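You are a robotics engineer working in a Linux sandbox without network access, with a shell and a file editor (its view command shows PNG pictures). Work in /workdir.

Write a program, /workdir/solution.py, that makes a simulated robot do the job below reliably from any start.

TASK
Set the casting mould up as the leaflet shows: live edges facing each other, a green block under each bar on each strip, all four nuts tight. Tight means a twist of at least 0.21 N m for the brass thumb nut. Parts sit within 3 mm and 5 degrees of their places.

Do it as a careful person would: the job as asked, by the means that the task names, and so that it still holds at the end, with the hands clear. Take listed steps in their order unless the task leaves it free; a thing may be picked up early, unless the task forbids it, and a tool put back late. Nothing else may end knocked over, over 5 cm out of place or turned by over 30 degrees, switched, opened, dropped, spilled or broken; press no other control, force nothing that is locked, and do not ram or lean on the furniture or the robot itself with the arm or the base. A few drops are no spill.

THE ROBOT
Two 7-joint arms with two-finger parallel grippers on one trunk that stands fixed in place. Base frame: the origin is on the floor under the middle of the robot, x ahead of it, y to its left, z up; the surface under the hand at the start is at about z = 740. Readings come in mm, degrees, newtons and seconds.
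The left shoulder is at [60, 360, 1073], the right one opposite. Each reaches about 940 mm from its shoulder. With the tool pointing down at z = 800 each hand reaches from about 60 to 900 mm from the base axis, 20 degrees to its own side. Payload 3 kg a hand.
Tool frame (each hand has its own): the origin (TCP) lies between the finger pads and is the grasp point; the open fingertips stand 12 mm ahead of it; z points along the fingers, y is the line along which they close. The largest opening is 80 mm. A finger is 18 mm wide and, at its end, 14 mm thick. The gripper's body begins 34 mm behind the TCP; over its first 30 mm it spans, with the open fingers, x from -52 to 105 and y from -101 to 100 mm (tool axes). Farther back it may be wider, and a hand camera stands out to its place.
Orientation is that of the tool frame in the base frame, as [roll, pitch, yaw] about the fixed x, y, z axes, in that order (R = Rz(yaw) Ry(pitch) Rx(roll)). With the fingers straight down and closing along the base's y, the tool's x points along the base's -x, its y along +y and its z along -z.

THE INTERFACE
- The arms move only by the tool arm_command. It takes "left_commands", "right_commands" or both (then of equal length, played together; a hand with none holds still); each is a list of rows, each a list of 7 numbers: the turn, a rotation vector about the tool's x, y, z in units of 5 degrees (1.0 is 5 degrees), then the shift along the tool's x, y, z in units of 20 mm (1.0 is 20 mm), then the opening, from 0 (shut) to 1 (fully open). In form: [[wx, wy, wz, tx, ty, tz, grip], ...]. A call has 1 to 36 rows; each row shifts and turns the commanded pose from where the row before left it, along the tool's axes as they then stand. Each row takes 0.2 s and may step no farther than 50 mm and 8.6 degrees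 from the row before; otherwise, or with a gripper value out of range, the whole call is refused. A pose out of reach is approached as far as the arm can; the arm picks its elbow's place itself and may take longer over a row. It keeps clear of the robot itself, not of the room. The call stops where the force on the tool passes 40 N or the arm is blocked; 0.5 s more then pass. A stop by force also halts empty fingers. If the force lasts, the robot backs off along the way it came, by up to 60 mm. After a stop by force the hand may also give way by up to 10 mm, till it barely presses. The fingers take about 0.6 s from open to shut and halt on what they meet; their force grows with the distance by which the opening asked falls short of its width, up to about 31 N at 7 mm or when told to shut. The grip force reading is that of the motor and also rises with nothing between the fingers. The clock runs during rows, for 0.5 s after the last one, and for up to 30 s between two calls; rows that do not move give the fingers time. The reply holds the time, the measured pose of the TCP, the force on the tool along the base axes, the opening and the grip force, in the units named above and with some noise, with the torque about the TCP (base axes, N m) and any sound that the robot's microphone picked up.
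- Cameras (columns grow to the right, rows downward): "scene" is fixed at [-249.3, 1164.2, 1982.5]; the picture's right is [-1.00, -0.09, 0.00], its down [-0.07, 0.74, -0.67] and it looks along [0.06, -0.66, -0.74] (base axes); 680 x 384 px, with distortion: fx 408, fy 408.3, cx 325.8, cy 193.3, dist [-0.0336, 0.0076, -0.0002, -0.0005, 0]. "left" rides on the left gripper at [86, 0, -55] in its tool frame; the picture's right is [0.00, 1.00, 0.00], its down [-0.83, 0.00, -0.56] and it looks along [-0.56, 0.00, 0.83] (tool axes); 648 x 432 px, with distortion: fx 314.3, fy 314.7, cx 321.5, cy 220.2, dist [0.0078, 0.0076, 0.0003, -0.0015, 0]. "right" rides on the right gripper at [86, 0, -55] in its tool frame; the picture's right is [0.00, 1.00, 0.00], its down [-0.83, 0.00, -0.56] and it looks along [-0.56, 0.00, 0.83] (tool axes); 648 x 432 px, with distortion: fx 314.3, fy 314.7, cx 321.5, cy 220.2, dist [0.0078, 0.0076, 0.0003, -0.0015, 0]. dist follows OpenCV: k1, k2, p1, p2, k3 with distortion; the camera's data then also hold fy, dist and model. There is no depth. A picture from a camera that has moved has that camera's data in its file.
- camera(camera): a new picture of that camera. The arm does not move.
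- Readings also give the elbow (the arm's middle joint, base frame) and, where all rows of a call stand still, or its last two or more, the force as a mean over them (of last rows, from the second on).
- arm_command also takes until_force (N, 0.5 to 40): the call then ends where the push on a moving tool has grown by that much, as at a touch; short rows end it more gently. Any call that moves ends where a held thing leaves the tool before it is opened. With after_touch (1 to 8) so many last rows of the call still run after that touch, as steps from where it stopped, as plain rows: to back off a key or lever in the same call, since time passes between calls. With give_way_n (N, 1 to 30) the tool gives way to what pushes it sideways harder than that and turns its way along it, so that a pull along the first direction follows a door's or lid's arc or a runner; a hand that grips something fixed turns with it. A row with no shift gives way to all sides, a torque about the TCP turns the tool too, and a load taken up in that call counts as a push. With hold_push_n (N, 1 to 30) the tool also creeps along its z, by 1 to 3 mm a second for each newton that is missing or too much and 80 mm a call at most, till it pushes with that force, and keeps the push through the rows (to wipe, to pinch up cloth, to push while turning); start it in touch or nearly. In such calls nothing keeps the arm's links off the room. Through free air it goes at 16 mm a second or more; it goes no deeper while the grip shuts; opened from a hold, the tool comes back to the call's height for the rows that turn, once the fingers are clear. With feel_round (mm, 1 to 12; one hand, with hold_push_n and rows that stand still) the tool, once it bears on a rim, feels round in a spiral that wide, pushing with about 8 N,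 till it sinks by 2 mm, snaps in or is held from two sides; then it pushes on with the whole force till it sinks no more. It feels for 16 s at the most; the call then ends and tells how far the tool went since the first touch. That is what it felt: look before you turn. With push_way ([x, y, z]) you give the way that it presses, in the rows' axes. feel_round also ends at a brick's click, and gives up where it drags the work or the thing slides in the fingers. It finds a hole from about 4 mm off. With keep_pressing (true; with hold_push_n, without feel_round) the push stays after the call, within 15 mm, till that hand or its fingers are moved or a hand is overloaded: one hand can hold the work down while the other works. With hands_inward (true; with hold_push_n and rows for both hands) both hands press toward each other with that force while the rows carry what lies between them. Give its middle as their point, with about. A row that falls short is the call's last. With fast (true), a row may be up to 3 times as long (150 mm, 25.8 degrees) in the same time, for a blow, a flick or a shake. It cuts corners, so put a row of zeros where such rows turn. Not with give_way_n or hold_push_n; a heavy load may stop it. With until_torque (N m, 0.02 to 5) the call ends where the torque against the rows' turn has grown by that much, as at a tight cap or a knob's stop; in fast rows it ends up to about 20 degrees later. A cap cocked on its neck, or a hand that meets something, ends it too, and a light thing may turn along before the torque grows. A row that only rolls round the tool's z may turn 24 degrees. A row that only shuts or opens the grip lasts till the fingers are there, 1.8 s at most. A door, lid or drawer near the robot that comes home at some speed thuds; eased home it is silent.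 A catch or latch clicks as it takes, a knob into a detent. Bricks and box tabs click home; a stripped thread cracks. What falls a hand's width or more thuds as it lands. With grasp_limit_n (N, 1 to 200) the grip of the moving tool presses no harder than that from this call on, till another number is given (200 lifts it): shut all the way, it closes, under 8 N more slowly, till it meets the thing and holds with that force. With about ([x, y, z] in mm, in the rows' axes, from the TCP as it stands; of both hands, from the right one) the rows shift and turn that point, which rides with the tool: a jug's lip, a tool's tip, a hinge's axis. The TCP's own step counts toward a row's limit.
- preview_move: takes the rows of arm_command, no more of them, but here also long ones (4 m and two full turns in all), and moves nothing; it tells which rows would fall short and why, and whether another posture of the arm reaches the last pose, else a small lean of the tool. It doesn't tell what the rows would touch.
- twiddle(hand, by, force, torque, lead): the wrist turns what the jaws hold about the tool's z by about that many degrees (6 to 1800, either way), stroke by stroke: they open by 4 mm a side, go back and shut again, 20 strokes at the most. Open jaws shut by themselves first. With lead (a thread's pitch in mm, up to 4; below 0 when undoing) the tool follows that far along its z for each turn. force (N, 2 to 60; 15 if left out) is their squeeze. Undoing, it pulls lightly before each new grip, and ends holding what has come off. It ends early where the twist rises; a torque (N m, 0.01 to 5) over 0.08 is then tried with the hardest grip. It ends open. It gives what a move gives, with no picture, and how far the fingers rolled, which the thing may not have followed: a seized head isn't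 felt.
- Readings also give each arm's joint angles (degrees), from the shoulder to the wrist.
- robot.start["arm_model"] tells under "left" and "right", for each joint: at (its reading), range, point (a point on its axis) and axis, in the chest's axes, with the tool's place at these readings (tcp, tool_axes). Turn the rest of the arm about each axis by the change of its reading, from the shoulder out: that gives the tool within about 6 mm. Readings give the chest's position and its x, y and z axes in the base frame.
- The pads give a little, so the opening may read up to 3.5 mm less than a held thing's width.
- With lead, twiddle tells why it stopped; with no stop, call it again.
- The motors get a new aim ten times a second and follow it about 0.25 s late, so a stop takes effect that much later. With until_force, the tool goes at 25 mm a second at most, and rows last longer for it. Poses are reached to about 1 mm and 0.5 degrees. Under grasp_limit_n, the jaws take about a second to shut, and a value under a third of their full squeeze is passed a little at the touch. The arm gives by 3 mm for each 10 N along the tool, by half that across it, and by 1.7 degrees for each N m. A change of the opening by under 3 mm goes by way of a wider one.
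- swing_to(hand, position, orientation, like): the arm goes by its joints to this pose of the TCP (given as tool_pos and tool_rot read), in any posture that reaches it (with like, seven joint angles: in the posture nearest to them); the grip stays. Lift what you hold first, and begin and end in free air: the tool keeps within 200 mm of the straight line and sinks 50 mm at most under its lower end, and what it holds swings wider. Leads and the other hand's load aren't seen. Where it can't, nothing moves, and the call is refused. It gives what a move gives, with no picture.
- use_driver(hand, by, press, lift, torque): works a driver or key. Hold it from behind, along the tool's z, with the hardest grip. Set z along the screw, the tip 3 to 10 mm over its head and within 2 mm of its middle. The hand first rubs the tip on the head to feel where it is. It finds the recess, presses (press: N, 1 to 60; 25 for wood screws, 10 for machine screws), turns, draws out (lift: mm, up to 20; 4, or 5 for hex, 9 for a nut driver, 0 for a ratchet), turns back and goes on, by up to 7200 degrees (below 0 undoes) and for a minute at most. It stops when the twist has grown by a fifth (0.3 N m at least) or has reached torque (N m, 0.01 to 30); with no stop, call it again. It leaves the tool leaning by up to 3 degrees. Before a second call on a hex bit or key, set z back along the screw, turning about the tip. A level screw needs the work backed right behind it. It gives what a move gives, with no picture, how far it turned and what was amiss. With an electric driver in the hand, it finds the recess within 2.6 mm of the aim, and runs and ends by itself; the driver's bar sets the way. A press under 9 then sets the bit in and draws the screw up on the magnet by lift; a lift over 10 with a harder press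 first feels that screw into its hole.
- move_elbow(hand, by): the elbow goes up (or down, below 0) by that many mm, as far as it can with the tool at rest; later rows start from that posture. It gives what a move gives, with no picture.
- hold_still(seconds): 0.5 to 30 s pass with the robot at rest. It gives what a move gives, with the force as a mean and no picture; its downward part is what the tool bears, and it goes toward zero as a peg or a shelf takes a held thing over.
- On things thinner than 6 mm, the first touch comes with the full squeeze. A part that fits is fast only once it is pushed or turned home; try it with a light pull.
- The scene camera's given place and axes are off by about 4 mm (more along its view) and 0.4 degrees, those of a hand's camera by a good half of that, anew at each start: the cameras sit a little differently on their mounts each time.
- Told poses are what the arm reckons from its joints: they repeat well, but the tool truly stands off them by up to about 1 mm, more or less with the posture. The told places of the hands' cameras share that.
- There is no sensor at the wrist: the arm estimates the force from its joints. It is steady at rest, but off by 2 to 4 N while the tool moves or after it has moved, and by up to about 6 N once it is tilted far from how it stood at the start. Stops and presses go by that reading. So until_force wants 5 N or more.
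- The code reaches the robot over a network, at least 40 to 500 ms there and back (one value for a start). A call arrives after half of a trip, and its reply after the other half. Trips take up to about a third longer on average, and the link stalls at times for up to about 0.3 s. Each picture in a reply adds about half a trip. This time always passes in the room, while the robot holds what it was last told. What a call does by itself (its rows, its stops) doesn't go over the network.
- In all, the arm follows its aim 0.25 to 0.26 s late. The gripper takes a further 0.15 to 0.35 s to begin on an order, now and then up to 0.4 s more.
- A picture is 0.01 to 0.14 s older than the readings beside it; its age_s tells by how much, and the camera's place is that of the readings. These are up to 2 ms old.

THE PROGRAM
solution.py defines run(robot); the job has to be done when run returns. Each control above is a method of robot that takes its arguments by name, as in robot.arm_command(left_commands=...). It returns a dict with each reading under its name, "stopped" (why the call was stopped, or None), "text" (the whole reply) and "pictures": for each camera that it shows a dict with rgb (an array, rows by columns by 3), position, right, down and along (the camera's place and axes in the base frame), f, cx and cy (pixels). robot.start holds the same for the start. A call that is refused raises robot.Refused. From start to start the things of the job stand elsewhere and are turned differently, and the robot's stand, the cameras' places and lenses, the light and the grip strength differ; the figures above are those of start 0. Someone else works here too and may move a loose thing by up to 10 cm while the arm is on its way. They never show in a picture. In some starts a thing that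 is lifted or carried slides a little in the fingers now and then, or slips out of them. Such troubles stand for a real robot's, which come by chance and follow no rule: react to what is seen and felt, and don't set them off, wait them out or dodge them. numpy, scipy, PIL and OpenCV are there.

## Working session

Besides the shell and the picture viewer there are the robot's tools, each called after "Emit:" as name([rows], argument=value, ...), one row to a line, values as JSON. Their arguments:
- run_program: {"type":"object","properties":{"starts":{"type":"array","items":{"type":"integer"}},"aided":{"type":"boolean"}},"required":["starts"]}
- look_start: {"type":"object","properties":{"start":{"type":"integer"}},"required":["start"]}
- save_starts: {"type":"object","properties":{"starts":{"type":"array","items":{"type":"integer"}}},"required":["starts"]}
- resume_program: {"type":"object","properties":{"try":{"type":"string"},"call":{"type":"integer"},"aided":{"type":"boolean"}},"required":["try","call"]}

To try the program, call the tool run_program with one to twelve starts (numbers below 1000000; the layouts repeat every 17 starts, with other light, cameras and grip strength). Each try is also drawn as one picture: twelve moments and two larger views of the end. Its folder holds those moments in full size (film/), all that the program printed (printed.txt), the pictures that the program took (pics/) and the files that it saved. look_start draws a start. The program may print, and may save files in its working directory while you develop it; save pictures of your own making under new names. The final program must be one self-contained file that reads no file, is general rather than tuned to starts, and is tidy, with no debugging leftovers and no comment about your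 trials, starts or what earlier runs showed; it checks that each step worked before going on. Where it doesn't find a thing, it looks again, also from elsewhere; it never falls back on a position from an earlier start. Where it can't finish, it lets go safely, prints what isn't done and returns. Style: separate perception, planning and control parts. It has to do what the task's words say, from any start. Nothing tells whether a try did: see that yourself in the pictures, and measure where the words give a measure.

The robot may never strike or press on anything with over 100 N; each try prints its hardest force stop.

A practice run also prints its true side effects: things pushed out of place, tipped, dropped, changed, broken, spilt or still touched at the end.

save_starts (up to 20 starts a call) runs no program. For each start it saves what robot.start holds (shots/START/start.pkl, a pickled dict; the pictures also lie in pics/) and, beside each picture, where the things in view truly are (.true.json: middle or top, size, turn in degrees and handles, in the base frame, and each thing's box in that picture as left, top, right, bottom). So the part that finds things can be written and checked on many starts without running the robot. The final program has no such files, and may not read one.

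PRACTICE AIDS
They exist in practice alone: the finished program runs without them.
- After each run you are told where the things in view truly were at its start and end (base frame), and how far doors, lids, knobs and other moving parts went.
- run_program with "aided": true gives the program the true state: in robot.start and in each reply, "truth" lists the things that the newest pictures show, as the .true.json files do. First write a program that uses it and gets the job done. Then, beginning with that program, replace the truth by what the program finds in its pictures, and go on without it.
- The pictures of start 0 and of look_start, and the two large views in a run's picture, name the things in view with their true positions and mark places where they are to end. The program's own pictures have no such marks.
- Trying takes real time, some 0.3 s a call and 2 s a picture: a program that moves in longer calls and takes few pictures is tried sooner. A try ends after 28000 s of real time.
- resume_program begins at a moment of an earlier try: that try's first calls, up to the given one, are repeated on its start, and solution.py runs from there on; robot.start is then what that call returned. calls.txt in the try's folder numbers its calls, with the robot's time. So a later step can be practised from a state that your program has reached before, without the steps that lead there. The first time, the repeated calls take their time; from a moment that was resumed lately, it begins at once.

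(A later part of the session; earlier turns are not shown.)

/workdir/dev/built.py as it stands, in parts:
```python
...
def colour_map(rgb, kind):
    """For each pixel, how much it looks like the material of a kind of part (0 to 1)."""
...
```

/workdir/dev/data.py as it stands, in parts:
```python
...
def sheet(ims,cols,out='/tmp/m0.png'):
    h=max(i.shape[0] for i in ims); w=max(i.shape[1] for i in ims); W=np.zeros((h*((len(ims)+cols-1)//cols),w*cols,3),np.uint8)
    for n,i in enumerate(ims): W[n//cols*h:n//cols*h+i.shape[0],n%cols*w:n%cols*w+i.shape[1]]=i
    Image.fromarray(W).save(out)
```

```bash
cd /workdir && sed -n 300,325p src/20_vision.py; cat src/60_skills.py
```

```text
                normal = normal + jacobian.T @ (jacobian * weights[:, None])
                slope = slope + jacobian.T @ (weights * residuals)
            step = -np.linalg.solve(normal, slope)
            pose = nudged(pose, step[:6])
            if mount:
                mount.correction = nudged(mount.correction, step[6:])
    hits = np.concatenate([m.hits(pose, tolerance) for m in matches])
    votes = np.concatenate([np.where(m.outline | (kind == "base"), 1.0, 0.4) for m in matches])
    lengthwise = np.concatenate([m.lengthwise for m in matches])
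    support = float(hits @ votes / (votes.sum() + 2.0))
    if kind not in ROUND and (~lengthwise).sum() > 10:
        support = math.sqrt(support * (hits @ (votes * ~lengthwise) + 1) / (votes @ ~lengthwise + 2))
    return Fit(pose, support, int(hits.sum()), np.sqrt(np.diag(np.linalg.inv(normal)))[:6])


def colour_agreement(kind, pose, views, others=()):
    """The share of the part's picture that has its colour, and of a band around it that has too."""
    shape = SHAPES[kind]
    sums = np.zeros(4)
    for view in views:
        body = view.paint([transform(pose, solid.corners) for solid in shape.solids])
        if not body.any():
            continue
        x, y, width, height = cv2.boundingRect(body)
        window = np.s_[max(y - 12, 0):y + height + 12, max(x - 12, 0):x + width + 12]
        core = transform(pose, 0.8 * shape.skin)

# ======================================================================================
# Control, 2: moving about, and taking the pictures that perception needs
# ======================================================================================

PARKING = {side: shift(400, 520 * way, 1080) @ DOWN for side, way in (("left", 1), ("right", -1))}
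BENCH_AREA = (180, -660), (1100, 860)
# Rounds of camera places over the bench: arm, x, y, and how far the camera is leant toward straight down.
SURVEYS = [
    [("left", 380, 520, 20), ("left", 600, 520, 10), ("left", 600, 200, 10), ("left", 380, 200, 20),
     ("right", 380, -330, 20), ("right", 600, -330, 10), ("right", 600, 20, 10), ("right", 380, 20, 20)],
    [("left", 420, 660, 26), ("left", 620, 620, 10), ("left", 660, 340, 8), ("left", 420, 340, 26),
     ("right", 420, -440, 26), ("right", 660, -400, 8), ("right", 620, -100, 10), ("right", 420, -100, 26)],
]
SURVEY_HEIGHT = 1130.0
SWING_HEIGHT = 1020.0


class Workplace:
    """The two arms and the scene that they share."""

    def __init__(self, robot):
        self.arms = {side: Arm(robot, side) for side in SHOULDERS}
        self.scene = Scene()

    def travel(self, arm, goal, then=None):
        """Bring an arm to a pose, with the other one out of the way unless it offers a part.
        `then` must be in reach from there."""
        other = self.arms[OTHER_SIDE[arm.side]]
        if not other.load and goal is not PARKING[arm.side]:
            self.park(other)
        if arm.contorted:
            self.unwind(arm)
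        path = route(self.scene.points(arm.load), arm.side, arm.aim, arm.twist, goal, arm.boxes)
        if not path or not arm.reaches(*path, *([] if then is None else [then])):
            self.scene.refused.append((arm.side, goal if then is None else then))
            raise NoWay(f"the {arm.side} arm has no way to its goal")
        arm.glide(*path)

    def try_travel(self, arm, goal):
        try:
            self.travel(arm, goal)
        except NoWay:
            return False
        return True

    @staticmethod
    def unwind(arm):
        """Rise well clear of the bench and take up the usual posture again."""
        arm.move(raised(arm.aim, max(0.0, SWING_HEIGHT - arm.pose[2, 3])), step=25.0)
        if arm.pose[2, 3] < SWING_HEIGHT - 90:
            raise Trouble(f"the {arm.side} arm can't rise")
        arm.swing(shift(*np.clip(arm.pose[:2, 3], 420, 560)[:1], arm.pose[1, 3], SWING_HEIGHT + 40) @ DOWN)

    def park(self, arm):
        if distance(arm.aim, PARKING[arm.side]) > 5.0:
            self.travel(arm, PARKING[arm.side])

    def views_of(self, arm, target, distances, count, apart, taken=(), toward=()):
        """Pictures of a point from directions that are well apart."""
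        candidates, taken, views = viewpoints(self.scene, arm.side, target, distances), list(taken), []
        for _ in range(count + 4):
            if len(views) == count or not candidates:
                break
            pose = next_viewpoint(candidates, target, taken, [arm.aim, *toward], apart)
            candidates = [candidate for candidate in candidates if candidate[1] is not pose]
            if self.try_travel(arm, pose):
                taken.append(pose)
                views.append(arm.look())
        return views

    def nearest_arm(self, point):
        """The arm that is at work if it can look at the point, else the one on that side."""
        def remoteness(arm):
            parked = distance(arm.aim, PARKING[arm.side]) < 5.0
            return max(650.0, np.linalg.norm((point - SHOULDERS[arm.side])[:2])) + 100 * parked
        return min(self.arms.values(), key=remoteness)

    def survey(self, places):
        views = []
        for side, x, y, lean in places:
            pose = turn(y=lean) @ DOWN
            pose = within_reach(side, shift(*((x, y, SURVEY_HEIGHT) - (pose @ CAMERA)[:3, 3])) @ pose)
            if self.try_travel(self.arms[side], pose):
                views.append(self.arms[side].look())
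        return views

    def explore(self):
        """Find the base, calibrate both cameras on it, and find the parts and the obstacles."""
        scene, views = self.scene, []
        for places in SURVEYS:
            views += self.survey(places)
            if scene.base is None and not self.find_base(views):
                continue
            self.find_missing(views, Plan(*BENCH_AREA, 3.0))
            scene.bench = Bench(views, Plan(*BENCH_AREA, 4.0), scene.things())
            if not scene.missing():
                return
        if scene.base is None:
            raise Trouble("the base is not in sight")

    def find_base(self, views):
        scene = self.scene
        for fit in search("base", views, Plan(*BENCH_AREA, 5.0), [], 2, levels=(TABLE_Z,)):
            scene.base = raised(fit.pose, TABLE_Z + PLATE - fit.pose[2, 3]) @ turn(z=180 * (fit.pose[0, 1] < 0))
            scene.bench = Bench(views, Plan(*BENCH_AREA, 4.0), scene.things())
            if all(self.calibrate(self.arms[side]) for side in ("right", "left")):
                return True
        scene.base = None
        return False

    def calibrate(self, arm):
        """Fit the camera's seat on the hand to pictures of the base from all round."""
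        views = self.views_of(arm, self.scene.base[:3, 3], (270, 320), 3, 38.0)
        fit = fit_shape("base", self.scene.base, views, (5, 5, 0.6, 0.05, 0.05, 3), 8.0, mount=arm.mount)
        arm.mount.calibrated = fit.support > 0.4
        if arm.mount.calibrated:
            self.scene.base = fit.pose
        else:
            arm.mount.correction = np.eye(4)
        return arm.mount.calibrated

    def find_missing(self, views, plan, thorough=False):
        """Search the views for parts that the scene lacks; thoroughly, also fallen over or on the mould."""
        scene = self.scene
        levels = (TABLE_Z, TABLE_Z + BOARD_HEIGHT)
        if thorough:
            levels += tuple(TABLE_Z + PLATE + z for z in (0, 24, 36, 58))
        for kind in ("long wall", "short wall", "red strip", "yellow strip", "bar", "block", "nut"):
            if scene.missing()[kind]:
                for fit in search(kind, views, plan, scene.things(), scene.missing()[kind], levels, thorough):
                    doubted = any(distance(fit.pose, pose) < 25 for pose in scene.false_finds)
                    if fit.score > (FAIR_SCORE if thorough and not doubted else SURE_SCORE.get(kind, FAIR_SCORE + 0.1 * doubted)):
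                        scene.parts.append(Part(kind, scene.grounded(kind, fit.pose), vouched=doubted))

    def find_again(self, part):
        """Look for a part that is not where it was thought to be: around there, then everywhere."""
        scene, point = self.scene, np.r_[part.pose[:2, 3], TABLE_Z + 20]
        scene.parts.remove(part)
        scene.false_finds.append(part.pose)
        views = self.views_of(self.nearest_arm(point), point, (320, 260), 3, 35.0)
        if views:
            self.track_base(views)
            self.find_missing(views, Plan(point[:2] - 270, point[:2] + 270, 3.0), thorough=True)
        if scene.missing()[part.kind]:
            self.look_everywhere()

    def look_everywhere(self):
        views = []
        for places in SURVEYS:
            if self.scene.missing():
                views += self.survey(places)
                self.find_missing(views, Plan(*BENCH_AREA, 3.0), thorough=True)

    def look_again(self, part):
        """Take a fresh, close look at a part."""
        self.update(part, self.views_of(self.nearest_arm(part.pose[:3, 3]), part.pose[:3, 3], (220, 280, 340), 2, 35.0))

    def update(self, part, views):
        scene = self.scene
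        if scene.is_over_base(part.pose):
            self.require_base(views)
        if fit := confirm(part.kind, part.pose, views, scene.things(part)):
            part.pose = scene.grounded(part.kind, fit.pose)
        elif not part.vouched:
            part.slot, part.lost = None, True
            raise Trouble(f"a {part.kind} is not where it was")

    def track_base(self, views):
        """Update the base's pose, and with it that of the parts on it; False if it doesn't show there."""
        scene = self.scene
        for play in (3.0, 9.0):
            fit = fit_shape("base", scene.base, views, (play, play, 0.5, 0.05, 0.05, play / 2), play, scene.things()[1:])
            if fit.support > 0.45:
                scene.move_base(fit.pose)
                return True
        return False

    def require_base(self, views):
        if not self.track_base(views):
            self.scene.base_lost = True
            raise Trouble("the base doesn't show where it was")

    def find_base_again(self):
        """Look for the base, with all that is on it, around where it last was."""
        scene, last = self.scene, self.scene.base
        views = self.views_of(self.nearest_arm(last[:3, 3]), last[:3, 3], (380, 330), 3, 30.0)
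        load = [(part.kind, inverse(last) @ part.pose) for part in scene.parts if part.slot]
        fit = search_laden_base(last, load, views)
        if not fit:
            raise Trouble("the base is not in sight")
        scene.move_base(fit.pose)
        scene.base_lost = False

    def inspect(self):
        """Look at the mould and free the slots of parts that don't sit right. Where that happens
        for a second time, what lies under the part is in doubt too."""
        scene = self.scene
        views = self.views_of(self.nearest_arm(scene.base[:3, 3]), scene.base[:3, 3] + 20 * UP, (250, 300), 2, 42.0)
        self.require_base(views)
        misfits = []
        for part in [part for part in scene.parts if part.slot and part.kind != "nut"]:
            if fit := confirm(part.kind, part.pose, views, scene.things(part)):
                part.pose = fit.pose
            if not scene.is_covered(part):
                if not fit:
                    self.look_again(part)
                if not sits_right(scene.base, part, part.slot):
                    print(f"a {part.kind} doesn't sit right")
                    misfits.append(part.slot)
                    part.slot = None
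        scene.shaken = any(slot in scene.misfits for slot in misfits)
        scene.misfits += misfits


# ======================================================================================
# Control, 3: taking, seating and tightening parts
# ======================================================================================

THREAD_PITCH = 1.25
SNUG = 1.0
NUT_FACET, STROKE = 45.0, 270.0
LIGHT_GRIP = 9.0
HAUL_STROKE = 45.0
SEARCH_RINGS = [(-radius * math.cos(angle), -radius * math.sin(angle), 0.4 * (i % 3 - 1)) for radius, count in ((1.7, 6), (2.8, 9))
                for i, angle in enumerate((np.arange(count) + 0.5) * 2 * np.pi / count)]


class Handler:
    """What the hands do with a part."""

    def __init__(self, workplace):
        self.place, self.scene = workplace, workplace.scene

    def look_closely(self, transfer):
        """See the part from the side and from right above its grasp."""
        arm, part = self.place.arms[transfer.side], transfer.part
        above = within_reach(arm.side, raised(transfer.grasp, 62.0))
        distances = (170, 220) if part.kind in ROUND else (230, 280)
        views = self.place.views_of(arm, part.pose[:3, 3], distances, 1, 25.0, taken=[above], toward=[above])
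        self.place.travel(arm, above, then=transfer.grasp)
        views.append(arm.look())
        self.place.update(part, views)
        if self.scene.stud_of(part):
            raise Trouble("a nut turns out to be on a stud")

    def pick(self, transfer):
        arm, part, grasp = self.place.arms[transfer.side], transfer.part, transfer.grasp
        part.vouched = False
        arm.open_to(transfer.source.opening)
        if distance(arm.aim, grasp) > 90 or angle_between(arm.aim, grasp) > 10:
            self.place.travel(arm, within_reach(arm.side, raised(grasp, 62.0)), then=grasp)
        arm.glide(backed(grasp, 35.0))
        if arm.lower(grasp) > 2.5:
            self.scene.refused.append((arm.side, grasp))
            raise Trouble(f"the hand met something on its way down to a {part.kind}")
        arm.take(part, transfer.source.pose, transfer.hold)
        if not arm.move(raised(arm.aim, 12.0), raised(arm.aim, 35.0), step=12.0):
            raise Trouble(f"lifting a {part.kind} failed: {arm.stopped}")

    def hand_over(self, giver, meeting):
        """Pass the held part to the other hand, and return that hand."""
        part, taker = giver.load, self.place.arms[OTHER_SIDE[giver.side]]
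        self.place.travel(giver, meeting.pose @ giver.hold.pose)
        aside, back, tool = relay_approach(part.pose @ meeting.relay.pose)
        self.place.travel(taker, aside, then=tool)
        taker.grip = (meeting.relay.width + 24) / FULL_OPENING
        taker.glide(back)
        fit = fit_shape(part.kind, part.pose, [taker.look()], (3, 3, 3, 1.5, 2, 2), 7.0)
        pose = fit.pose if fit.support > 0.4 else part.pose
        tool = pose @ meeting.relay.pose
        taker.glide(tool @ shift(z=-25))
        if not taker.move(tool, step=5.0, until_force=TOUCH):
            raise Trouble(f"the {taker.side} hand met something on its way to a {part.kind}")
        taker.take(part, pose, meeting.relay)
        self.withdraw(giver)
        return taker

    def withdraw(self, arm):
        """Leave the part to the other hand."""
        arm.open_to(min(FULL_OPENING, arm.width + 24))
        arm.glide(*relay_approach(arm.aim)[1::-1])
        arm.grip = 1.0
        self.place.park(arm)

    def check_hold(self, arm, view):
        """Measure how the part lies in the fingers now."""
        part = arm.load
        fit = fit_held(part.kind, part.pose, view, [("base", self.scene.base)])
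        if not arm.holds_width(arm.hold.width) or fit.support < 0.35:
            raise Trouble(f"a {part.kind} is not in the fingers as it should be")
        part.pose, arm.hold = fit.pose, replace(arm.hold, pose=inverse(fit.pose) @ arm.pose)

    def aim_at(self, arm, slot, seat):
        """The tool pose that puts the held part at `seat` (on the base), by a fresh picture of both."""
        view = arm.look()
        self.check_hold(arm, view)
        self.place.require_base([view])
        tool = seated_tool(slot.kind, self.scene.base @ seat, arm.hold)
        points = self.scene.points(arm.load)
        if not slot_goals(self.scene, slot.kind, [slot], arm.hold) or clearance(
                points, hand_boxes(arm.hold.width + RELEASE_PLAY), tool, stretch=3.0) < -2.0:
            raise Trouble(f"a {slot.kind} has slid too far in the fingers")
        return tool

    def seat(self, arm, goal):
        """Carry the held part to its slot and work it in."""
        slot, scene = goal.slot, self.scene
        seat = inverse(scene.base) @ goal.pose
        depth = THREAD_START if slot.kind == "nut" else 0.0
        tool = goal.pose @ arm.hold.pose
        over_studs = scene.base[2, 3] + STUD_TOP + 14 - lowest(slot.kind, goal.pose)
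        self.place.travel(arm, within_reach(arm.side, raised(tool, over_studs)), then=tool)
        tool = self.aim_at(arm, slot, seat)
        close = max(slot.entry + 8, 38.0 if slot.kind == "long wall" else 22.0)
        if over_studs > close + 10:
            arm.glide(raised(tool, arm.aim[2, 3] - tool[2, 3]), raised(tool, close))
            tool = self.aim_at(arm, slot, seat)
        if slot.kind == "long wall":
            outward = shift(*(2.0 * goal.pose[:3, 1]))
            arm.glide(raised(outward @ tool, close))
            arm.lower(raised(outward @ tool, slot.entry + 3.5), gently=0.0)
        if arm.aim[2, 3] - tool[2, 3] < close + 15:
            arm.move(raised(tool, arm.aim[2, 3] - tool[2, 3]))
        self.work_in(arm, slot, raised(tool, depth))
        part = arm.load
        part.slot = slot
        part.pose = raised(scene.base @ seat, depth)
        arm.load = None
        if slot.kind == "nut":
            arm.close(LIGHT_GRIP)
            self.screw(arm, part)
        self.let_go(arm)

    def work_in(self, arm, slot, tool):
        """Lower the part; where it rides on an edge, rub it round under a light push till it drops in.
        A part that stays just above its place is left to settle, and to be judged by eye."""
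        slack = 1.5 if slot.kind == "long wall" else 3.5
        free = arm.torque
        gap = arm.lower(raised(tool, -1.0), gently=12.0 if slot.entry < 20 else slot.entry + 4) - 1.0
        riding_end = math.copysign(1.0, np.cross(UP, arm.torque - free) @ tool[:3, 0])
        lengthwise = [(-2.8 * riding_end, 0.0, 0.0)] if slot.kind == "long wall" else []
        centre, steps = tool, iter(lengthwise + SEARCH_RINGS if slot.entry else ())
        while gap > slack and arm.holds_width(arm.hold.width):
            step = next(steps, None)
            if step is None:
                break
            arm.press_along(shift(*(centre[:3, :2] @ step[:2] * (1, 1, 0))) @ centre @ turn(z=step[2]), TOUCH)
            before, gap = gap, arm.pose[2, 3] - tool[2, 3]
            if gap > slack and before - gap > 3.5:
                centre, steps = raised(arm.aim, -gap), iter(SEARCH_RINGS)
                gap = arm.lower(raised(centre, -1.0), gently=12.0) - 1.0
        if gap > slot.safe or not arm.holds_width(arm.hold.width):
            raise Trouble(f"a {slot.kind} won't go into its place")
        if gap > slack:
            arm.move(raised(centre, gap))

    def screw(self, arm, nut):
        """Run a held nut down its stud and, if the bar's other end is held too, draw it tight."""
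        while self.scene.height_of(nut) > SNUG + 0.05:
            self.stroke(arm, nut, LIGHT_GRIP, (self.scene.height_of(nut) - SNUG) * 360 / THREAD_PITCH)
        nut.run_down = True
        if self.scene.is_due(nut):
            self.draw_tight(arm, nut)

    def stroke(self, arm, nut, force, most, pace=23.0):
        """Turn a nut by up to `most` degrees, after a fresh grip if the wrist has little way left."""
        if arm.wound < 40.0 - STROKE / 2:
            back = NUT_FACET * math.floor((STROKE / 2 + 12 - arm.wound) / NUT_FACET)
            arm.regrip(NUT_WIDTH + 10, -back, arm.aim[2, 3] - (nut.pose @ holds("nut")[0].pose)[2, 3], LIGHT_GRIP)
            if force > LIGHT_GRIP and not arm.stopped:
                arm.close(force)
        start = arm.twist
        if arm.stopped or not arm.holds_width(NUT_WIDTH) or not arm.roll(min(most, arm.wound + STROKE / 2), pace):
            raise Trouble("the fingers have lost a nut on its stud")
        nut.pose = raised(nut.pose, (arm.twist - start) * THREAD_PITCH / 360)

    def draw_tight(self, arm, nut):
        """Turn a nut with the firmest grip till its knurls have twice forced the fingers apart.
        That takes a twist of the grip force times the length of a flat: 0.3 N m or more."""
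        arm.close()
        narrowest, slips = arm.width, 0
        while slips < 2:
            if self.scene.height_of(nut) < -3.0:
                raise Trouble("a nut doesn't get tight")
            self.stroke(arm, nut, STRONGEST_GRIP, 2 * NUT_FACET / 3, pace=7.5)
            slipped = arm.width > narrowest + 0.6
            narrowest, slips = arm.width if slipped else min(narrowest, arm.width), slips + slipped
        nut.tight = True

    def resume_nut(self, nut):
        """Take hold of a nut that is loose on its stud and go on turning it."""
        scene = self.scene
        self.place.look_again(nut)
        if scene.stud_of(nut) is not nut.slot:
            nut.slot, nut.run_down = None, False
            raise Trouble("a nut is not on its stud")
        seat, height = scene.base @ nut.slot.pose, scene.height_of(nut)
        nut.pose = raised(seat, np.clip(height, -0.5, THREAD_START))
        regrip = plan_regrip(scene, nut)
        if not regrip:
            scene.refused.clear()
            raise Trouble("a nut is out of reach")
        arm, tool = self.place.arms[regrip[0]], regrip[1]
        self.place.travel(arm, raised(tool, 35.0), then=tool)
        self.place.track_base([arm.look()])
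        arm.open_to(44.0)
        arm.lower(shift(*(scene.base @ nut.slot.pose - seat)[:3, 3]) @ tool)
        arm.close(LIGHT_GRIP)
        if nut.run_down and height < SNUG + 2.0:
            self.draw_tight(arm, nut)
        else:
            self.screw(arm, nut)
        self.let_go(arm)

    def haul(self, target):
        """Pull the base some way toward the robot by one of its studs."""
        scene = self.scene
        grip = plan_haul(scene)
        if not grip:
            raise Trouble("the base is out of reach")
        arm, tool = self.place.arms[grip[0]], grip[1]
        pull = shift(max(-HAUL_STROKE, target[0, 3] - scene.base[0, 3]))
        self.place.travel(arm, raised(tool, 45.0), then=tool)
        arm.open_to(STUD_HOLD.width + 30)
        if arm.lower(tool) > 2.5:
            raise Trouble("the hand met something on its way down to a stud")
        arm.close(LIGHT_GRIP)
        arm.close()
        if not arm.holds_width(STUD_HOLD.width):
            raise Trouble("the fingers missed a stud")
        arm.move(pull @ arm.aim, step=6.0, rest=1)
        scene.move_base(shift(*(arm.pose - tool)[:2, 3]) @ scene.base)
        scene.base_lost = True
        arm.open_to(STUD_HOLD.width + 20)
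        self.let_go(arm)

    def put_down(self, arm, goal):
        """Set the held part down on a free spot."""
        part = arm.load
        tool = goal.pose @ arm.hold.pose
        self.place.travel(arm, within_reach(arm.side, raised(tool, 25.0)), then=tool)
        arm.lower(raised(tool, -3.0))
        level = lowest(part.kind, goal.pose)
        rest = upright(part.pose) if tilt(part.pose) < 45 else part.pose
        self.let_go(arm)
        part.pose = raised(rest, level - lowest(part.kind, rest))

    def let_go(self, arm):
        """Open a little and rise clear."""
        arm.open_to(min(FULL_OPENING, arm.width + RELEASE_PLAY + 1))
        arm.move(backed(arm.aim, 15.0), within_reach(arm.side, backed(arm.aim, 50.0)), step=18.0)
        arm.grip = 1.0
```

```bash
cd /workdir && cat src/70_job.py; cat dev/log.py; cat dev/data.py dev/state.py dev/t26.py
```

```text
# ======================================================================================
# The job
# ======================================================================================

MOST_TRIES_IN_VAIN = 16


class Job:
    def __init__(self, robot):
        self.place = Workplace(robot)
        self.scene = self.place.scene
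        self.handler = Handler(self.place)
        self.mishaps = (Trouble, robot.Refused)
        self.hemmed_in = []

    def candidates(self, slots):
        """The loose parts that fit the slots, after a search if none is known."""
        def loose():
            return [part for part in self.scene.loose_parts() if part.kind in {slot.kind for slot in slots}]

        if not loose():
            self.place.look_everywhere()
        if not loose():
            raise Trouble(f"no {slots[0].kind} is in sight")
        return loose()

    def choose(self, parts, slots):
        """The next transfer for one of the parts, planned on a close look at it."""
        scene = self.scene
        transfer = plan_next(scene, parts, slots)
        for _ in range(2):
            if transfer:
                self.handler.look_closely(transfer)
                part, side = transfer.part, transfer.side
                transfer = plan_next(scene, [part], slots, [side]) or plan_next(scene, [part], slots)
                if transfer and transfer.side == side:
                    return transfer
        if not transfer:
            scene.refused.clear()
            self.hemmed_in = parts if slots else []
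            for part in parts:
                self.place.look_again(part)
            raise Trouble(f"there is no way to take a {parts[0].kind}")
        return transfer

    def advance(self, parts, slots):
        """Bring one of the parts to one of the slots, or to a spot from which it can go there."""
        transfer = self.choose(parts, slots)
        arm, goal = self.place.arms[transfer.side], transfer.goal
        self.handler.pick(transfer)
        while goal and goal.relay:
            arm = self.handler.hand_over(arm, goal)
            goal = plan_onward(self.scene, arm.side, arm.load, arm.hold, slots)
        if not goal:
            raise Trouble(f"there is no way on for a {arm.load.kind}")
        (self.handler.seat if goal.slot else self.handler.put_down)(arm, goal)

    def bring_base_near(self, target):
        """Clear the way for a base that stands too far off, or pull it nearer."""
        if blocking := in_the_way(self.scene, target):
            self.advance([max(blocking, key=lambda part: SHAPES[part.kind].size[0])], [])
        else:
            self.handler.haul(target)

    def recover(self):
        """Get the hands free and clear after a trouble."""
        for arm in sorted(self.place.arms.values(), key=lambda arm: bool(arm.load)):
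            other = self.place.arms[OTHER_SIDE[arm.side]]
            if arm.load:
                arm.move(arm.aim)
            if other.load and distance(arm.pose, other.pose) < 260:
                self.handler.withdraw(arm)
            elif arm.load and arm.holds_width(arm.hold.width):
                self.set_aside(arm)
            elif arm.load or arm.aim[2, 3] < 900:
                if arm.load:
                    arm.load.lost = True
                self.handler.let_go(arm)
            arm.load, arm.grip = None, 1.0

    def set_aside(self, arm):
        """Put the held part on a free spot or, failing that, on what is under it."""
        part = arm.load
        for _ in range(2):
            try:
                if lowest(part.kind, part.pose) < 850:
                    arm.move(within_reach(arm.side, raised(arm.aim, 850 - lowest(part.kind, part.pose))), step=20.0)
                goal = arm.holds_width(arm.hold.width) and plan_put_down(self.scene, arm.side, part, arm.hold)
                if goal:
                    return self.handler.put_down(arm, goal)
            except Trouble as trouble:
                print(trouble)
        if arm.holds_width(arm.hold.width):
            arm.lower(raised(arm.aim, TABLE_Z - lowest(part.kind, part.pose)))
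        part.lost = True
        self.handler.let_go(arm)

    def obstacle(self):
        """A loose part that must go to a free spot first: it lies on a shaken mould, or hems another one in."""
        scene, hemmed_in, self.hemmed_in = self.scene, self.hemmed_in, []
        on_mould = [part for part in scene.loose_parts() if scene.shaken and scene.is_over_base(part.pose)]
        return scene.neighbour_of(hemmed_in) or max(on_mould, key=lambda part: part.pose[2, 3], default=None)

    def work_on(self, number):
        """Do the next thing for a step of the leaflet; returns the number of the step to go on with."""
        scene = self.scene
        if scene.base_lost:
            self.place.find_base_again()
        for part in [part for part in scene.parts if part.lost]:
            self.place.find_again(part)
        scene.claim_slots(STEPS[:number + 1])
        slots, due = scene.open_slots(STEPS[number]), [nut for nut in scene.loose_nuts() if scene.is_due(nut)]
        if obstacle := self.obstacle():
            self.advance([obstacle], [])
        elif scene.shaken or not (slots or due):
            self.place.inspect()
            return next((i for i, step in enumerate(STEPS) if scene.unfinished(step)), len(STEPS))
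        elif due:
            self.handler.resume_nut(due[0])
        elif (target := haul_target(scene)) is not None:
            self.bring_base_near(target)
        else:
            self.advance(self.candidates(slots), slots)
        return number

    def assemble(self):
        """Work through the steps for as long as that leads somewhere."""
        scene, number, least_left, in_vain = self.scene, 0, math.inf, 0
        while number < len(STEPS) and in_vain < MOST_TRIES_IN_VAIN:
            try:
                number = self.work_on(number)
            except self.mishaps as trouble:
                print(trouble)
                scene.shaken |= any(arm.load and scene.is_over_base(arm.pose, 60.0) for arm in self.place.arms.values())
                with contextlib.suppress(*self.mishaps):
                    self.recover()
            left = sum(len(scene.open_slots(step)) + len(scene.unfinished(step)) for step in STEPS)
            least_left, in_vain = min(least_left, left), 0 if left < least_left else in_vain + 1

    def finish(self):
        """Leave the hands empty and clear, and tell how things stand."""
        with contextlib.suppress(*self.mishaps):
            self.recover()
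        for arm in self.place.arms.values():
            with contextlib.suppress(*self.mishaps):
                self.place.park(arm)
        undone = [slot.kind for step in STEPS for slot in self.scene.unfinished(step)]
        if undone:
            print("Not done, still to be placed or tightened:", ", ".join(undone))
        else:
            print("The mould is set up and all four nuts are tight.")


def run(robot):
    job = Job(robot)
    try:
        job.place.explore()
        job.assemble()
    except job.mishaps as trouble:
        print(trouble)
    job.finish()

# ---- development logging ----
import time as _time, traceback as _tb, pickle as _pk, zlib as _zl, base64 as _b64
np.set_printoptions(precision=1,suppress=True,linewidth=220)
MOST_TRIES_IN_VAIN=14
_CAP=[1400,2100]
_S={'t':0.0,'n':0,'text':'','truth':None,'fits':[],'joints':[],'state':None}
_KN={'brass thumb nut':'nut','hold-down bar':'bar','long mould wall':'long wall','short mould wall':'short wall','mould base':'base','pressure block':'block','red live-edge strip':'red strip','yellow live-edge strip':'yellow strip'}
def _p(*a): print(f"[{_S['n']}|{_S['t']:.0f}]",*a,flush=True)
class _Robot:
    def __init__(s,r): s._r=r; s.start=r.start; s.Refused=r.Refused
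    def __getattr__(s,name):
        def call(**k):
            if _S['n']>_CAP[0] or _S['t']>_CAP[1]: raise RuntimeError('dev cap')
            o=getattr(s._r,name)(**k); _S['n']+=1; _S['t']=o.get('t',_S['t']); _S['text']=o.get('text','')
            if name=='camera': _S['truth']=o.get('truth')
            if 'heard' in _S['text']: _p('HEARD',[l for l in _S['text'].split('\n') if 'heard' in l])
            if name=='preview_move' and 'every row is in reach' not in _S['text']: _p('PREVIEW',_S['text'][:250])
            if name=='swing_to': _p('SWING',k['hand'],o.get(k['hand']+'_joint angles'))
            if name=='arm_command':
                h='left' if 'left_commands' in k else 'right'
                _S['joints'].append((_S['n'],h,o[h+'_tool_pos'],o[h+'_tool_rot'],o[h+'_joint angles']))
                if 'out of reach' in _S['text']: _p('SHORT',[l[50:220] for l in _S['text'].split('\n') if 'out of reach' in l],o[h+'_joint angles'])
                if o.get('stopped') and not ('until_force' in k or 'until_torque' in k): _p('STOP',o['stopped'])
            return o
        return call
def _wrap(owner,name,after):
    f=owner[name] if isinstance(owner,dict) else getattr(owner,name)
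    def g(*a,**k):
        pre=after(None,a,k,True) ; r=f(*a,**k)
        try: after(r,a,k,pre)
        except Exception as e: _p('LOGERR',name,repr(e)[:100])
        return r
    if isinstance(owner,dict): owner[name]=g
    else: setattr(owner,name,g)
def _post(fn): return lambda r,a,k,pre: None if pre is True else fn(r,*a,**k)
def _ps(P): return f"{P[:3,3]} h{heading(P):.1f} t{tilt(P):.1f}"
def _true(kind,P,frame=None):
    c=[t for t in _S['truth'] or [] if _KN.get(t['name'])==kind]
    if not c: return ''
    t=min(c,key=lambda t:np.linalg.norm(t['centre']-P[:3,3])); d=P[:3,3]-t['centre']
    if kind=='base': d[2]+=29
    if frame is not None: d=frame[:3,:3].T@d
    return f" ERR{d} t{t['tilt']}"
def _keep(what,kind,g,views,others,r):
    _S['fits'].append(dict(n=_S['n'],what=what,kind=kind,guess=g,others=list(others),fit=r and r.pose,score=r and r.score,truth=_S['truth'],
        views=[dict(told=v.told,tool=v.tool,opening=v.opening,correction=v.mount.correction) for v in views]))
_G=globals()
def _confirm(r,kind,g,v,o):
    _keep('confirm',kind,g,v,o,r)
    if not r or not _S.get('inspecting'): _p(' confirm',kind,'NONE '+_ps(g) if r is None else f"{_ps(r.pose)} s{r.score:.2f} d{pose_error(g,r.pose)}"+_true(kind,r.pose))
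_wrap(_G,'confirm',_post(_confirm))
def _held(r,kind,g,v,o):
    _keep('held',kind,g,[v],o,r)
    _p(' held',kind,f"s{r.score:.2f} n{r.count} d(tool){pose_error(v.tool,r.pose)[:3]-pose_error(v.tool,g)[:3]} rot{pose_error(g,r.pose)[3:]} in tool {(inverse(v.tool)@r.pose)[:3,3]}"+_true(kind,r.pose,v.tool))
_wrap(_G,'fit_held',_post(_held))
_wrap(Workplace,'inspect',lambda r,a,k,pre:_S.update(inspecting=pre is True))
_wrap(_G,'sits_right',_post(lambda r,B,p,sl:(p.slot or r) and _p(' sits',p.kind,r,(inverse(B)@p.pose)[:3,3],f"h{heading(inverse(B)@p.pose):.1f} t{tilt(p.pose):.1f}")))
_wrap(_G,'plan_next',_post(lambda r,*a:r and _p('plan',r.part.kind,_ps(r.part.pose),r.side,f"c{r.cost:.0f} hold{r.hold.pose[:3,3]} p{r.hold.pitch:.0f} tw{twist_and_lean(r.side,r.grasp)} ->",'slot' if r.goal.slot else 'RELAY' if r.goal.relay else 'STAGE',r.goal.pose[:3,3])))
_wrap(_G,'plan_onward',_post(lambda r,*a:_p('onward',r and ('slot' if r.slot else 'RELAY' if r.relay else 'STAGE',r.pose[:3,3]))))
_wrap(_G,'search',_post(lambda r,k,*a,**kw:len(a)>4 and a[5] and _p(' search',k,[f"{_ps(f.pose)} r{lying_roll(k,f.pose)} s{f.score:.2f}"+_true(k,f.pose) for f in r])))
_wrap(Arm,'take',_post(lambda r,s,p,P,h:_p('  take',s.side,s.hold.pose[:3,3],'planned',h.pose[:3,3],'J',s.joints)))
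_wrap(Scene,'move_base',lambda r,a,k,pre: a[0].base.copy() if pre is True else distance(pre,a[1])>0.7 and _p(' base',_ps(a[1]),'d',pose_error(pre,a[1])[[0,1,2,5]],_true('base',a[1])))
_wrap(Workplace,'calibrate',_post(lambda r,s,arm:_p('cal',arm.side,r,_ps(s.scene.base),pose_error(np.eye(4),arm.mount.correction))))
_wrap(Workplace,'find_missing',_post(lambda r,s,*a,**k:_p('missing',dict(s.scene.missing()))))
_wrap(Arm,'lower',_post(lambda r,s,g,**k:_p(f'  lower gap {r:.1f} xy',(s.pose-g)[:2,3],'F',s.force,'T',s.torque*10,(s.stopped or '')[:18])))
_wrap(Arm,'press_along',_post(lambda r,s,g,f:_p('  press',(s.pose-g)[:3,3],'F',s.force,'T',s.torque*10,(s.stopped or '')[:60])))
_wrap(Arm,'roll',_post(lambda r,s,a,pace=23,**k:pace<20 and _p(f'  roll {a:.0f} tw {s.twist:.0f}/{s.wound:.0f} z {s.pose[2,3]:.1f} w {s.width:.1f} F',s.force,f'Tz {s.torque[2]:.2f}',(s.stopped or '')[:18])))
_wrap(Arm,'close',_post(lambda r,s,*a:_p(f'  close w {s.width:.1f} F',s.force,f'Tz {s.torque[2]:.2f}')))
_SLOTS=[s for st in STEPS for s in st]
def _dump(job):
    sc=job.scene; b=dict(vars(sc.bench)); b['plan']=(sc.bench.plan.cell,)
    st=dict(base=sc.base,bench=b,parts=[(p.kind,p.pose,p.slot and _SLOTS.index(p.slot),p.tight,p.run_down) for p in sc.parts],n=_S['n'],
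        arms={h:(a.aim,a.grip,a.mount.correction) for h,a in job.place.arms.items()})
    open(f"state_{_S['n']:04d}.bin",'wb').write(_zl.compress(_pk.dumps(st)))
    open('fits.pkl','wb').write(_pk.dumps((_S['fits'],_S['joints'])))
_wrap(Job,'work_on',lambda r,a,k,pre:_dump(a[0]) if pre is True else None)
def _restore(place):
    st=_pk.loads(_zl.decompress(_b64.b64decode(_S['state']))); sc=place.scene; sc.base=st['base']; _S['n']=st['n']
    sc.bench=Bench.__new__(Bench); vars(sc.bench).update(st['bench']); sc.bench.plan=Plan(*BENCH_AREA,st['bench']['plan'][0])
    sc.parts=[Part(k,P,None if i is None else _SLOTS[i],tight=t,run_down=bool(r and r[0])) for k,P,i,t,*r in st['parts']]
    for h,(aim,grip,c) in st['arms'].items():
        a=place.arms[h]; a.aim,a.grip=aim,grip; a.mount.correction=c; a.mount.calibrated=True
_run=run
def run(robot):
    if _S['state']: Workplace.explore=_restore
    _p('WALL',_time.strftime('%H:%M:%S'))
    try: _run(_Robot(robot))
    except Exception: print(_tb.format_exc()[-1500:])
    open('fits.pkl','wb').write(_pk.dumps((_S['fits'],_S['joints'])))
    _p('END',_time.strftime('%H:%M:%S'))
    print(' '*1900)
import sys,glob,json,os; sys.path.insert(0,'/workdir/dev')
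os.environ['OMP_NUM_THREADS']='1'; os.environ['OPENBLAS_NUM_THREADS']='1'
from built import *
from vt import load
from PIL import Image
np.set_printoptions(precision=2,suppress=True,linewidth=160)
KN={'brass thumb nut':'nut','hold-down bar':'bar','long mould wall':'long wall','short mould wall':'short wall','mould base':'base','pressure block':'block','red live-edge strip':'red strip','yellow live-edge strip':'yellow strip'}
NOM=shift(85.7,0,-54.2); NOM[:3,:3]=np.array([[0,1,0],[-0.8265,0,-0.5629],[-0.5629,0,0.8265]]).T
SURV={int(d.split('start')[1]):d for d in glob.glob('/workdir/runs/00[89]_start*')}
def getview(f,mounts,opening=80):
    p=load(f); h=f.split('_')[-1][:-4]; v=View(p,None,opening,mounts[h]); v.tool=v.told@inverse(NOM); v.hand=h; v.file=f; return v
def survey(s):
    d=SURV[s]; mounts={'left':Mount(),'right':Mount()}
    vs=[getview(f,mounts) for f in sorted(glob.glob(d+'/pics/*.png')) if 'scene' not in f and '/000' not in f]
    T=[]
    for t in json.load(open(d+'/truth.json')):
        if t['name'] in KN:
            P=shift(*t['centre'])@turn(z=t['yaw']); k=KN[t['name']]
            if k=='base': P[2,3]=758
            T.append((k,P,t['tilt']))
    return vs,mounts,T
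def overlay(v,things,scale=2,crop=None,clear=False):
    im=v.pixels.copy()
    if clear: im[v.clear<0.5]=im[v.clear<0.5]//2+np.array([100,0,0],np.uint8)
    im=cv2.resize(im,None,fx=scale,fy=scale,interpolation=cv2.INTER_CUBIC)
    for k,P in things:
        pts=visible_edges(k,P,v,[])[0]
        if len(pts):
            for u in v.project(transform(P,pts))[0]: cv2.circle(im,(int((u[0]+.5)*scale),int((u[1]+.5)*scale)),1,(255,0,255),-1)
    if crop is not None:
        u=v.project(crop[0])[0]*scale; h=int(crop[1]*scale); im=cv2.getRectSubPix(im,(2*h,2*h),(float(u[0]),float(u[1])))
    return im
def sheet(ims,cols,out='/tmp/m0.png'):
    h=max(i.shape[0] for i in ims); w=max(i.shape[1] for i in ims); W=np.zeros((h*((len(ims)+cols-1)//cols),w*cols,3),np.uint8)
    for n,i in enumerate(ims): W[n//cols*h:n//cols*h+i.shape[0],n%cols*w:n%cols*w+i.shape[1]]=i
    Image.fromarray(W).save(out)
from data import *
import pickle,zlib
SLOTS=[s for st in STEPS for s in st]
def scene_at(run,n=None):
    fs=sorted(glob.glob(f'/workdir/runs/{run}/state_*.bin')); f=fs[-1] if n is None else [f for f in fs if int(f[-8:-4])<=n][-1]
    st=pickle.loads(zlib.decompress(open(f,'rb').read())); sc=Scene(); sc.base=st['base']
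    sc.bench=Bench.__new__(Bench); vars(sc.bench).update(st['bench']); sc.bench.plan=Plan((180,-660),(1100,860),st['bench']['plan'][0])
    sc.parts=[Part(k,P,None if i is None else SLOTS[i],tight=t,run_down=bool(r and r[0])) for k,P,i,t,*r in st['parts']]
    return sc
def show(t):
    return t and f"{t.part.kind} {t.part.pose[:3,3]} {t.side} c{t.cost:.0f} hold{t.hold.pose[:3,3]} p{t.hold.pitch:.0f} open {t.source.opening:.0f} -> {'slot' if t.goal.slot else 'RELAY' if t.goal.relay else 'STAGE'} {t.goal.pose[:3,3]}"
from fits import *
run=sys.argv[1]; k=sys.argv[2]; F,V,_=records(run); ims=[]
for n in map(int,sys.argv[3:]):
    for r in F:
        if r['n']==n and r['kind']==k:
            vs=V(r); f=refit(k,r['guess'],vs,r['others'],3.0)
            print(n,k,f'score {f.score:.2f} sup {f.support:.2f} n {f.count}',pose_error(r['guess'],f.pose),np.round(colour_agreement(k,f.pose,vs,r['others']),2))
            for v in vs:
                ims+= [v.pixels,np.dstack([v.colour(k)*255]*3).astype(np.uint8)]
            break
sheet(ims,2)
```

```bash
cd /workdir && head -c 2500 runs/032_start39/printed.txt; echo; head -c 2000 runs/032_start46/printed.txt; ls runs/032_start39/pics | head -50; cat dev/fits.py dev/vt.py dev/tdet.py
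```

```text
[0|0] WALL 13:09:10
[37|40] cal right True [574.4 130.  758.6] h-73.1 t0.1 [ 1.9 -0.1 -0.7 -0.2 -0.4  0.1]
[48|56] cal left True [572.3 131.5 758.8] h-73.3 t0.2 [ 1.6  0.5  0.8 -0.  -0.3  0.5]
[48|56] missing {'long wall': 2, 'block': 2, 'bar': 2, 'nut': 2}
[74|111] missing {'long wall': 2, 'block': 1, 'bar': 1}
[74|111] plan red strip [592.3 -78.5 756.5] h-179.1 t2.6 right c16 hold[-22.    0.2  14. ] p0 tw[109.   -0.3  -2.6] -> slot [543.4 122.8 770.8]
[80|141]  confirm red strip [590.  -78.9 760.6] h179.8 t3.0 s0.74 d[ 2.1  0.3  4.2 -1.6 -0.8 -1.1] ERR[-0.  -0.9 -0.4] t0
[80|141] plan red strip [590.  -78.9 764.6] h179.8 t3.0 right c15 hold[-8.   0.9  5. ] p0 tw[107.4   1.4  -2.6] -> slot [543.4 122.8 770.8]
[83|146]   lower gap 0.5 xy [ 0.2 -0.2] F [-0.8 -0.2  1.1] T [0.4 0.  1. ] 
[84|148]   close w 34.7 F [-2.4  0.7  1.1] Tz 0.12
[84|148]   take right [-8.4  0.9  5. ] planned [-8.   0.9  5. ] J [   0.    41.8   26.   113.2  -32.1   29.5 -131.9]
[88|153]  held red strip s0.75 n33 d(tool)[0.1 0.4 3.8] rot[-0.  -0.6 -1.2] in tool [-8.4 -0.6  8.9] ERR[-0.8 -0.   0.8] t2
[88|153]  base [573.8 129.4 759.1] h-73.1 t0.2 d [2.5 0.9 0.3 0.2]  ERR[ 0.8 -0.6  1.1] t0
[90|155]  held red strip s0.65 n31 d(tool)[0.  0.2 0.2] rot[-0.1  0.2  0.2] in tool [-8.4 -0.4  9.1] ERR[-0.1  0.5  0.9] t1
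[92|159]   lower gap 0.2 xy [0.5 0.1] F [0.1 1.1 2.1] T [-0.8  0.1  0.9] 
[94|162] plan yellow strip [ 590.  -147.5  761. ] h-179.6 t0.0 left c18 hold[-22.    2.3  14. ] p0 tw[-91.9  -0.    0. ] -> slot [602.7 138.2 770.6]
[102|176]  confirm yellow strip [ 589.4 -147.4  760. ] h179.2 t1.0 s0.84 d[ 0.6 -0.  -1.   1.  -0.1 -1.1] ERR[-0.6  0.6 -1. ] t0
[102|176] plan yellow strip [ 589.4 -147.4  761. ] h179.2 t0.0 left c18 hold[-22.    2.3  14. ] p0 tw[-93.  -0.   0.] -> slot [602.7 138.2 770.6]
[105|182]   lower gap 0.3 xy [0.2 0.4] F [ 2.3 -0.6 -0.4] T [0.8 0.5 1.7] 
[106|184]   close w 32.8 F [ 2.4 -0.7 -0.2] Tz 0.11
[106|184]   take left [-22.    2.3  14.3] planned [-22.    2.3  14. ] J [  28.2   62.    21.4   69.4  -23.9   52.8 -127.1]
[109|188] HEARD ['heard: thud']
[109|188] STOP stopped in row 11 (left hand): the held thing left the tool; the commanded pose is now the measured one
the left arm was stopped: stopped in row 11 (left hand): the held thing left the tool; the commanded pose is now the measured one
[121|200]  base [574.1 131.8 759.1] h-73.3 t0.2 d [-2.1  0.9  0.5 -0.2]  ERR[1.1 1.8 1.1] t0
[121|200]  search long wall ['[453.9 223.3 835.8] h-0.9 t174.3 r-180 s0.56 
[0|0] WALL 13:09:59
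[37|46] cal right True [471.7  28.1 758. ] h-90.4 t0.0 [ 0.1  0.9 -2.   0.1  0.1  0. ]
[48|64] cal left True [472.   27.3 757. ] h-90.1 t0.1 [-1.4 -0.1  2.5  0.2  0.2 -0.2]
[48|64] missing {'long wall': 2, 'bar': 2}
[74|119] missing {'long wall': 1, 'bar': 2}
[74|119] plan red strip [ 490.  -178.3  761. ] h-180.0 t0.0 right c14 hold[-22.    0.2  14. ] p0 tw[113.2   0.    0. ] -> slot [441.8  27.3 769.1]
[80|141]  confirm red strip [ 489.8 -178.1  760.9] h179.8 t1.7 s0.96 d[ 0.2 -0.2 -0.1 -1.7  0.1 -0.2] ERR[-0.2 -0.1 -0.1] t0
[80|141] plan red strip [ 489.8 -178.1  761. ] h179.8 t0.0 right c14 hold[-22.    0.2  14. ] p0 tw[112.9   0.    0. ] -> slot [441.8  27.3 769.1]
[83|147]   lower gap 0.1 xy [ 0.2 -0.5] F [ 0.  -0.6  0.6] T [ 1.9 -1.5 -0.6] 
[84|149]   close w 36.4 F [ 0.  -0.6 -0.8] Tz -0.12
[84|149]   take right [-22.1   0.2  14.1] planned [-22.    0.2  14. ] J [   3.1   26.1   15.4  137.4  -21.6   18.6 -142.2]
[88|155]  held red strip s0.89 n45 d(tool)[-0.3  0.8  0.7] rot[-0.1  0.1  0.3] in tool [-22.4   0.6  14.8] ERR[-1.1  1.1  0.4] t0
[88|155]  base [471.4  28.3 757.8] h-90.4 t0.1 d [-1.  -0.6  0.7 -0.4]  ERR[-0.6  0.3 -0.2] t0
[90|157]  held red strip s0.91 n48 d(tool)[-0.3 -0.2  0.4] rot[ 0.   0.3 -0.2] in tool [-22.7   0.4  15.2] ERR[-0.5  0.5  0.6] t0
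[92|161]   lower gap 0.0 xy [0.6 0. ] F [-1.1 -0.2  1.4] T [2.1 0.2 0.5] 
[94|165] plan yellow strip [ 466.7 -257.8  761. ] h-172.7 t0.0 left c17 hold[-22.    2.3  14. ] p0 tw[-72.5  -0.    0. ] -> slot [501.6  28.2 770.1]
[102|179]  confirm yellow strip [ 466.2 -257.2  759.7] h-172.5 t0.1 s0.97 d[ 0.4 -0.7 -1.3  0.1 -0.   0.1] ERR[-0.8 -0.2 -1.3] t0
[102|179] plan yellow strip [ 466.2 -257.2  761. ] h-172.5 t0.0 left c17 hold[-22.    2.3  14. ] p0 tw[-72.3  -0.    0. ] -> slot [501.6  28.2 770.1]
[105|186]   lower gap 0.3 xy [-0.   0.1] F [0.  2.3 0. ] T [-2.6  1.9  0. ] 
[106|188]   close w 32.8 F [-0.2  2.5 -0.4] Tz -0.01
[106|188]   take left [-22.    2.3  14.3] planned [-22.    2000_left.json
000_left.png
000_right.json
000_right.png
000_scene.json
000_scene.png
006_left.json
006_left.png
009_left.json
009_left.png
013_left.json
013_left.png
016_left.json
016_left.png
022_right.json
022_right.png
026_right.json
026_right.png
029_right.json
029_right.png
033_right.json
033_right.png
037_right.json
037_right.png
040_right.json
040_right.png
044_right.json
044_right.png
050_left.json
050_left.png
054_left.json
054_left.png
057_left.json
057_left.png
061_left.json
061_left.png
065_left.json
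065_left.png
068_left.json
068_left.png
072_left.json
072_left.png
077_right.json
077_right.png
081_right.json
081_right.png
084_right.json
084_right.png
087_right.json
087_right.png
from data import *
import pickle
def records(run):
    fits,joints=pickle.load(open(f'/workdir/runs/{run}/fits.pkl','rb'))
    files=[f for f in sorted(glob.glob(f'/workdir/runs/{run}/pics/*.json')) if 'scene' not in f and 'true' not in f and os.path.exists(f[:-5]+'.png')]
    pos=np.array([json.load(open(f))['position'] for f in files]); num=np.array([int(os.path.basename(f).split('_')[0]) for f in files])
    def views(r):
        out=[]
        for v in r['views']:
            d=np.linalg.norm(pos-v['told'][:3,3],axis=1); c=np.where(d<0.01)[0]
            if not len(c): return None
            i=c[np.argmin(np.abs(num[c]-1.36*r['n']))]
            w=View(load(files[i][:-5]+'.png'),v['tool'],v['opening'],Mount(v['correction'],True)); w.file=files[i]; out.append(w)
        return out
    return fits,views,joints
import json,numpy as np,cv2
from PIL import Image
def load(path):
    d=json.load(open(path.replace('.png','.json'))); d['rgb']=np.array(Image.open(path).convert('RGB')); return d
def proj(d,P):
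    P=np.asarray(P,float); q=(P-np.array(d['position']))@np.array([d['right'],d['down'],d['along']]).T
    x,y=q[...,0]/q[...,2],q[...,1]/q[...,2]; k1,k2,p1,p2,k3=d['dist']; r=x*x+y*y; s=1+k1*r+k2*r*r+k3*r**3
    return np.stack([d['f']*(x*s+2*p1*x*y+p2*(r+2*x*x))+d['cx'],d['fy']*(y*s+p1*(r+2*y*y)+2*p2*x*y)+d['cy']],-1)
def rect(d,c,yaw,z,half,res):
    a=np.radians(yaw); ex=np.array([np.cos(a),np.sin(a),0]); ey=np.array([-np.sin(a),np.cos(a),0])
    u=np.arange(-half[0],half[0]+1e-6,res); v=np.arange(half[1],-half[1]-1e-6,-res)
    P=np.array([c[0],c[1],z])+u[None,:,None]*ex+v[:,None,None]*ey
    m=proj(d,P).astype(np.float32)
    return cv2.remap(d['rgb'],m[...,0],m[...,1],cv2.INTER_CUBIC)
import sys,pickle,time
from data import *
cal=pickle.load(open('/workdir/dev/cal.pkl','rb'))
COUNT={'long wall':2,'short wall':2,'red strip':1,'yellow strip':1,'bar':2,'block':4,'nut':4}
def one(s):
    vs,m,T=survey(s); sv=vs[:8]; out=[]
    t=time.time()
    plan=Plan((180,-660),(1020,860),5.0)
    b=search('base',sv,plan,[],2,levels=(TABLE_Z,))
    tb=[P for k,P,_ in T if k=='base'][0]
    out.append(f'== {s} base '+' '.join(f'{distance(f.pose,tb):.1f}/{f.score:.2f}' for f in b)+f' t={time.time()-t:.1f}')
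    for h in m: m[h].correction=cal[s][h]; m[h].calibrated=True
    known=[('base',b[0].pose)]
    plan=Plan((180,-660),(1020,860),3.0)
    for k,n in COUNT.items():
        t=time.time()
        fs=search(k,sv,plan,known,n+EXTRA)
        line=f'  {k:12s} t={time.time()-t:.1f} '
        for i,f in enumerate(fs):
            c=[(distance(f.pose,P),wrap(heading(f.pose)-heading(P),360 if k in('long wall','red strip','yellow strip') else 180),tl) for kk,P,tl in T if kk==k]
            d,a,tl=min(c) if c else (999,0,0)
            line+=('|| ' if i==n else '| ')+(f'{f.score:.2f} d{d:.1f} '+(f'a{a:.0f} ' if k not in ROUND else '') if d<30 else f'{f.score:.2f} @{f.pose[:3,3].round()} ')+(f't{tilt(f.pose):.0f}/{tl} ' if max(tl*(d<30),tilt(f.pose))>4 else '')
        if len(fs)<n: line+=' MISSING'
        known+=[(k,f.pose) for f in fs[:n]]
        out.append(line)
    pickle.dump(known,open(f'/tmp/known{s}.pkl','wb'))
    return '\n'.join(out)
EXTRA=1
if __name__=='__main__':
    from multiprocessing import Pool
    ss=[int(a) for a in sys.argv[1:]] or sorted(SURV)
    with Pool(2) as p:
        for o in p.imap(one,ss): print(o,flush=True)
```

```bash
cd /workdir/dev && cat > t30.py <<'E'
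from data import *
import sys
run=sys.argv[1]; kind=sys.argv[2]
fs=[f for f in sorted(glob.glob(f'/workdir/runs/{run}/pics/*.png')) if 'scene' not in f and '/000' not in f]
ims=[]
for i in map(int,sys.argv[3:]):
    im=np.array(Image.open(fs[i]).convert('RGB'))
    ims+=[im,np.dstack([colour_map(im.astype(np.float32),kind)*255]*3).astype(np.uint8)]
sheet(ims,2)
E
python3 t30.py 032_start39 "long wall" 0 1 2 3
```

```text
(no output)
```

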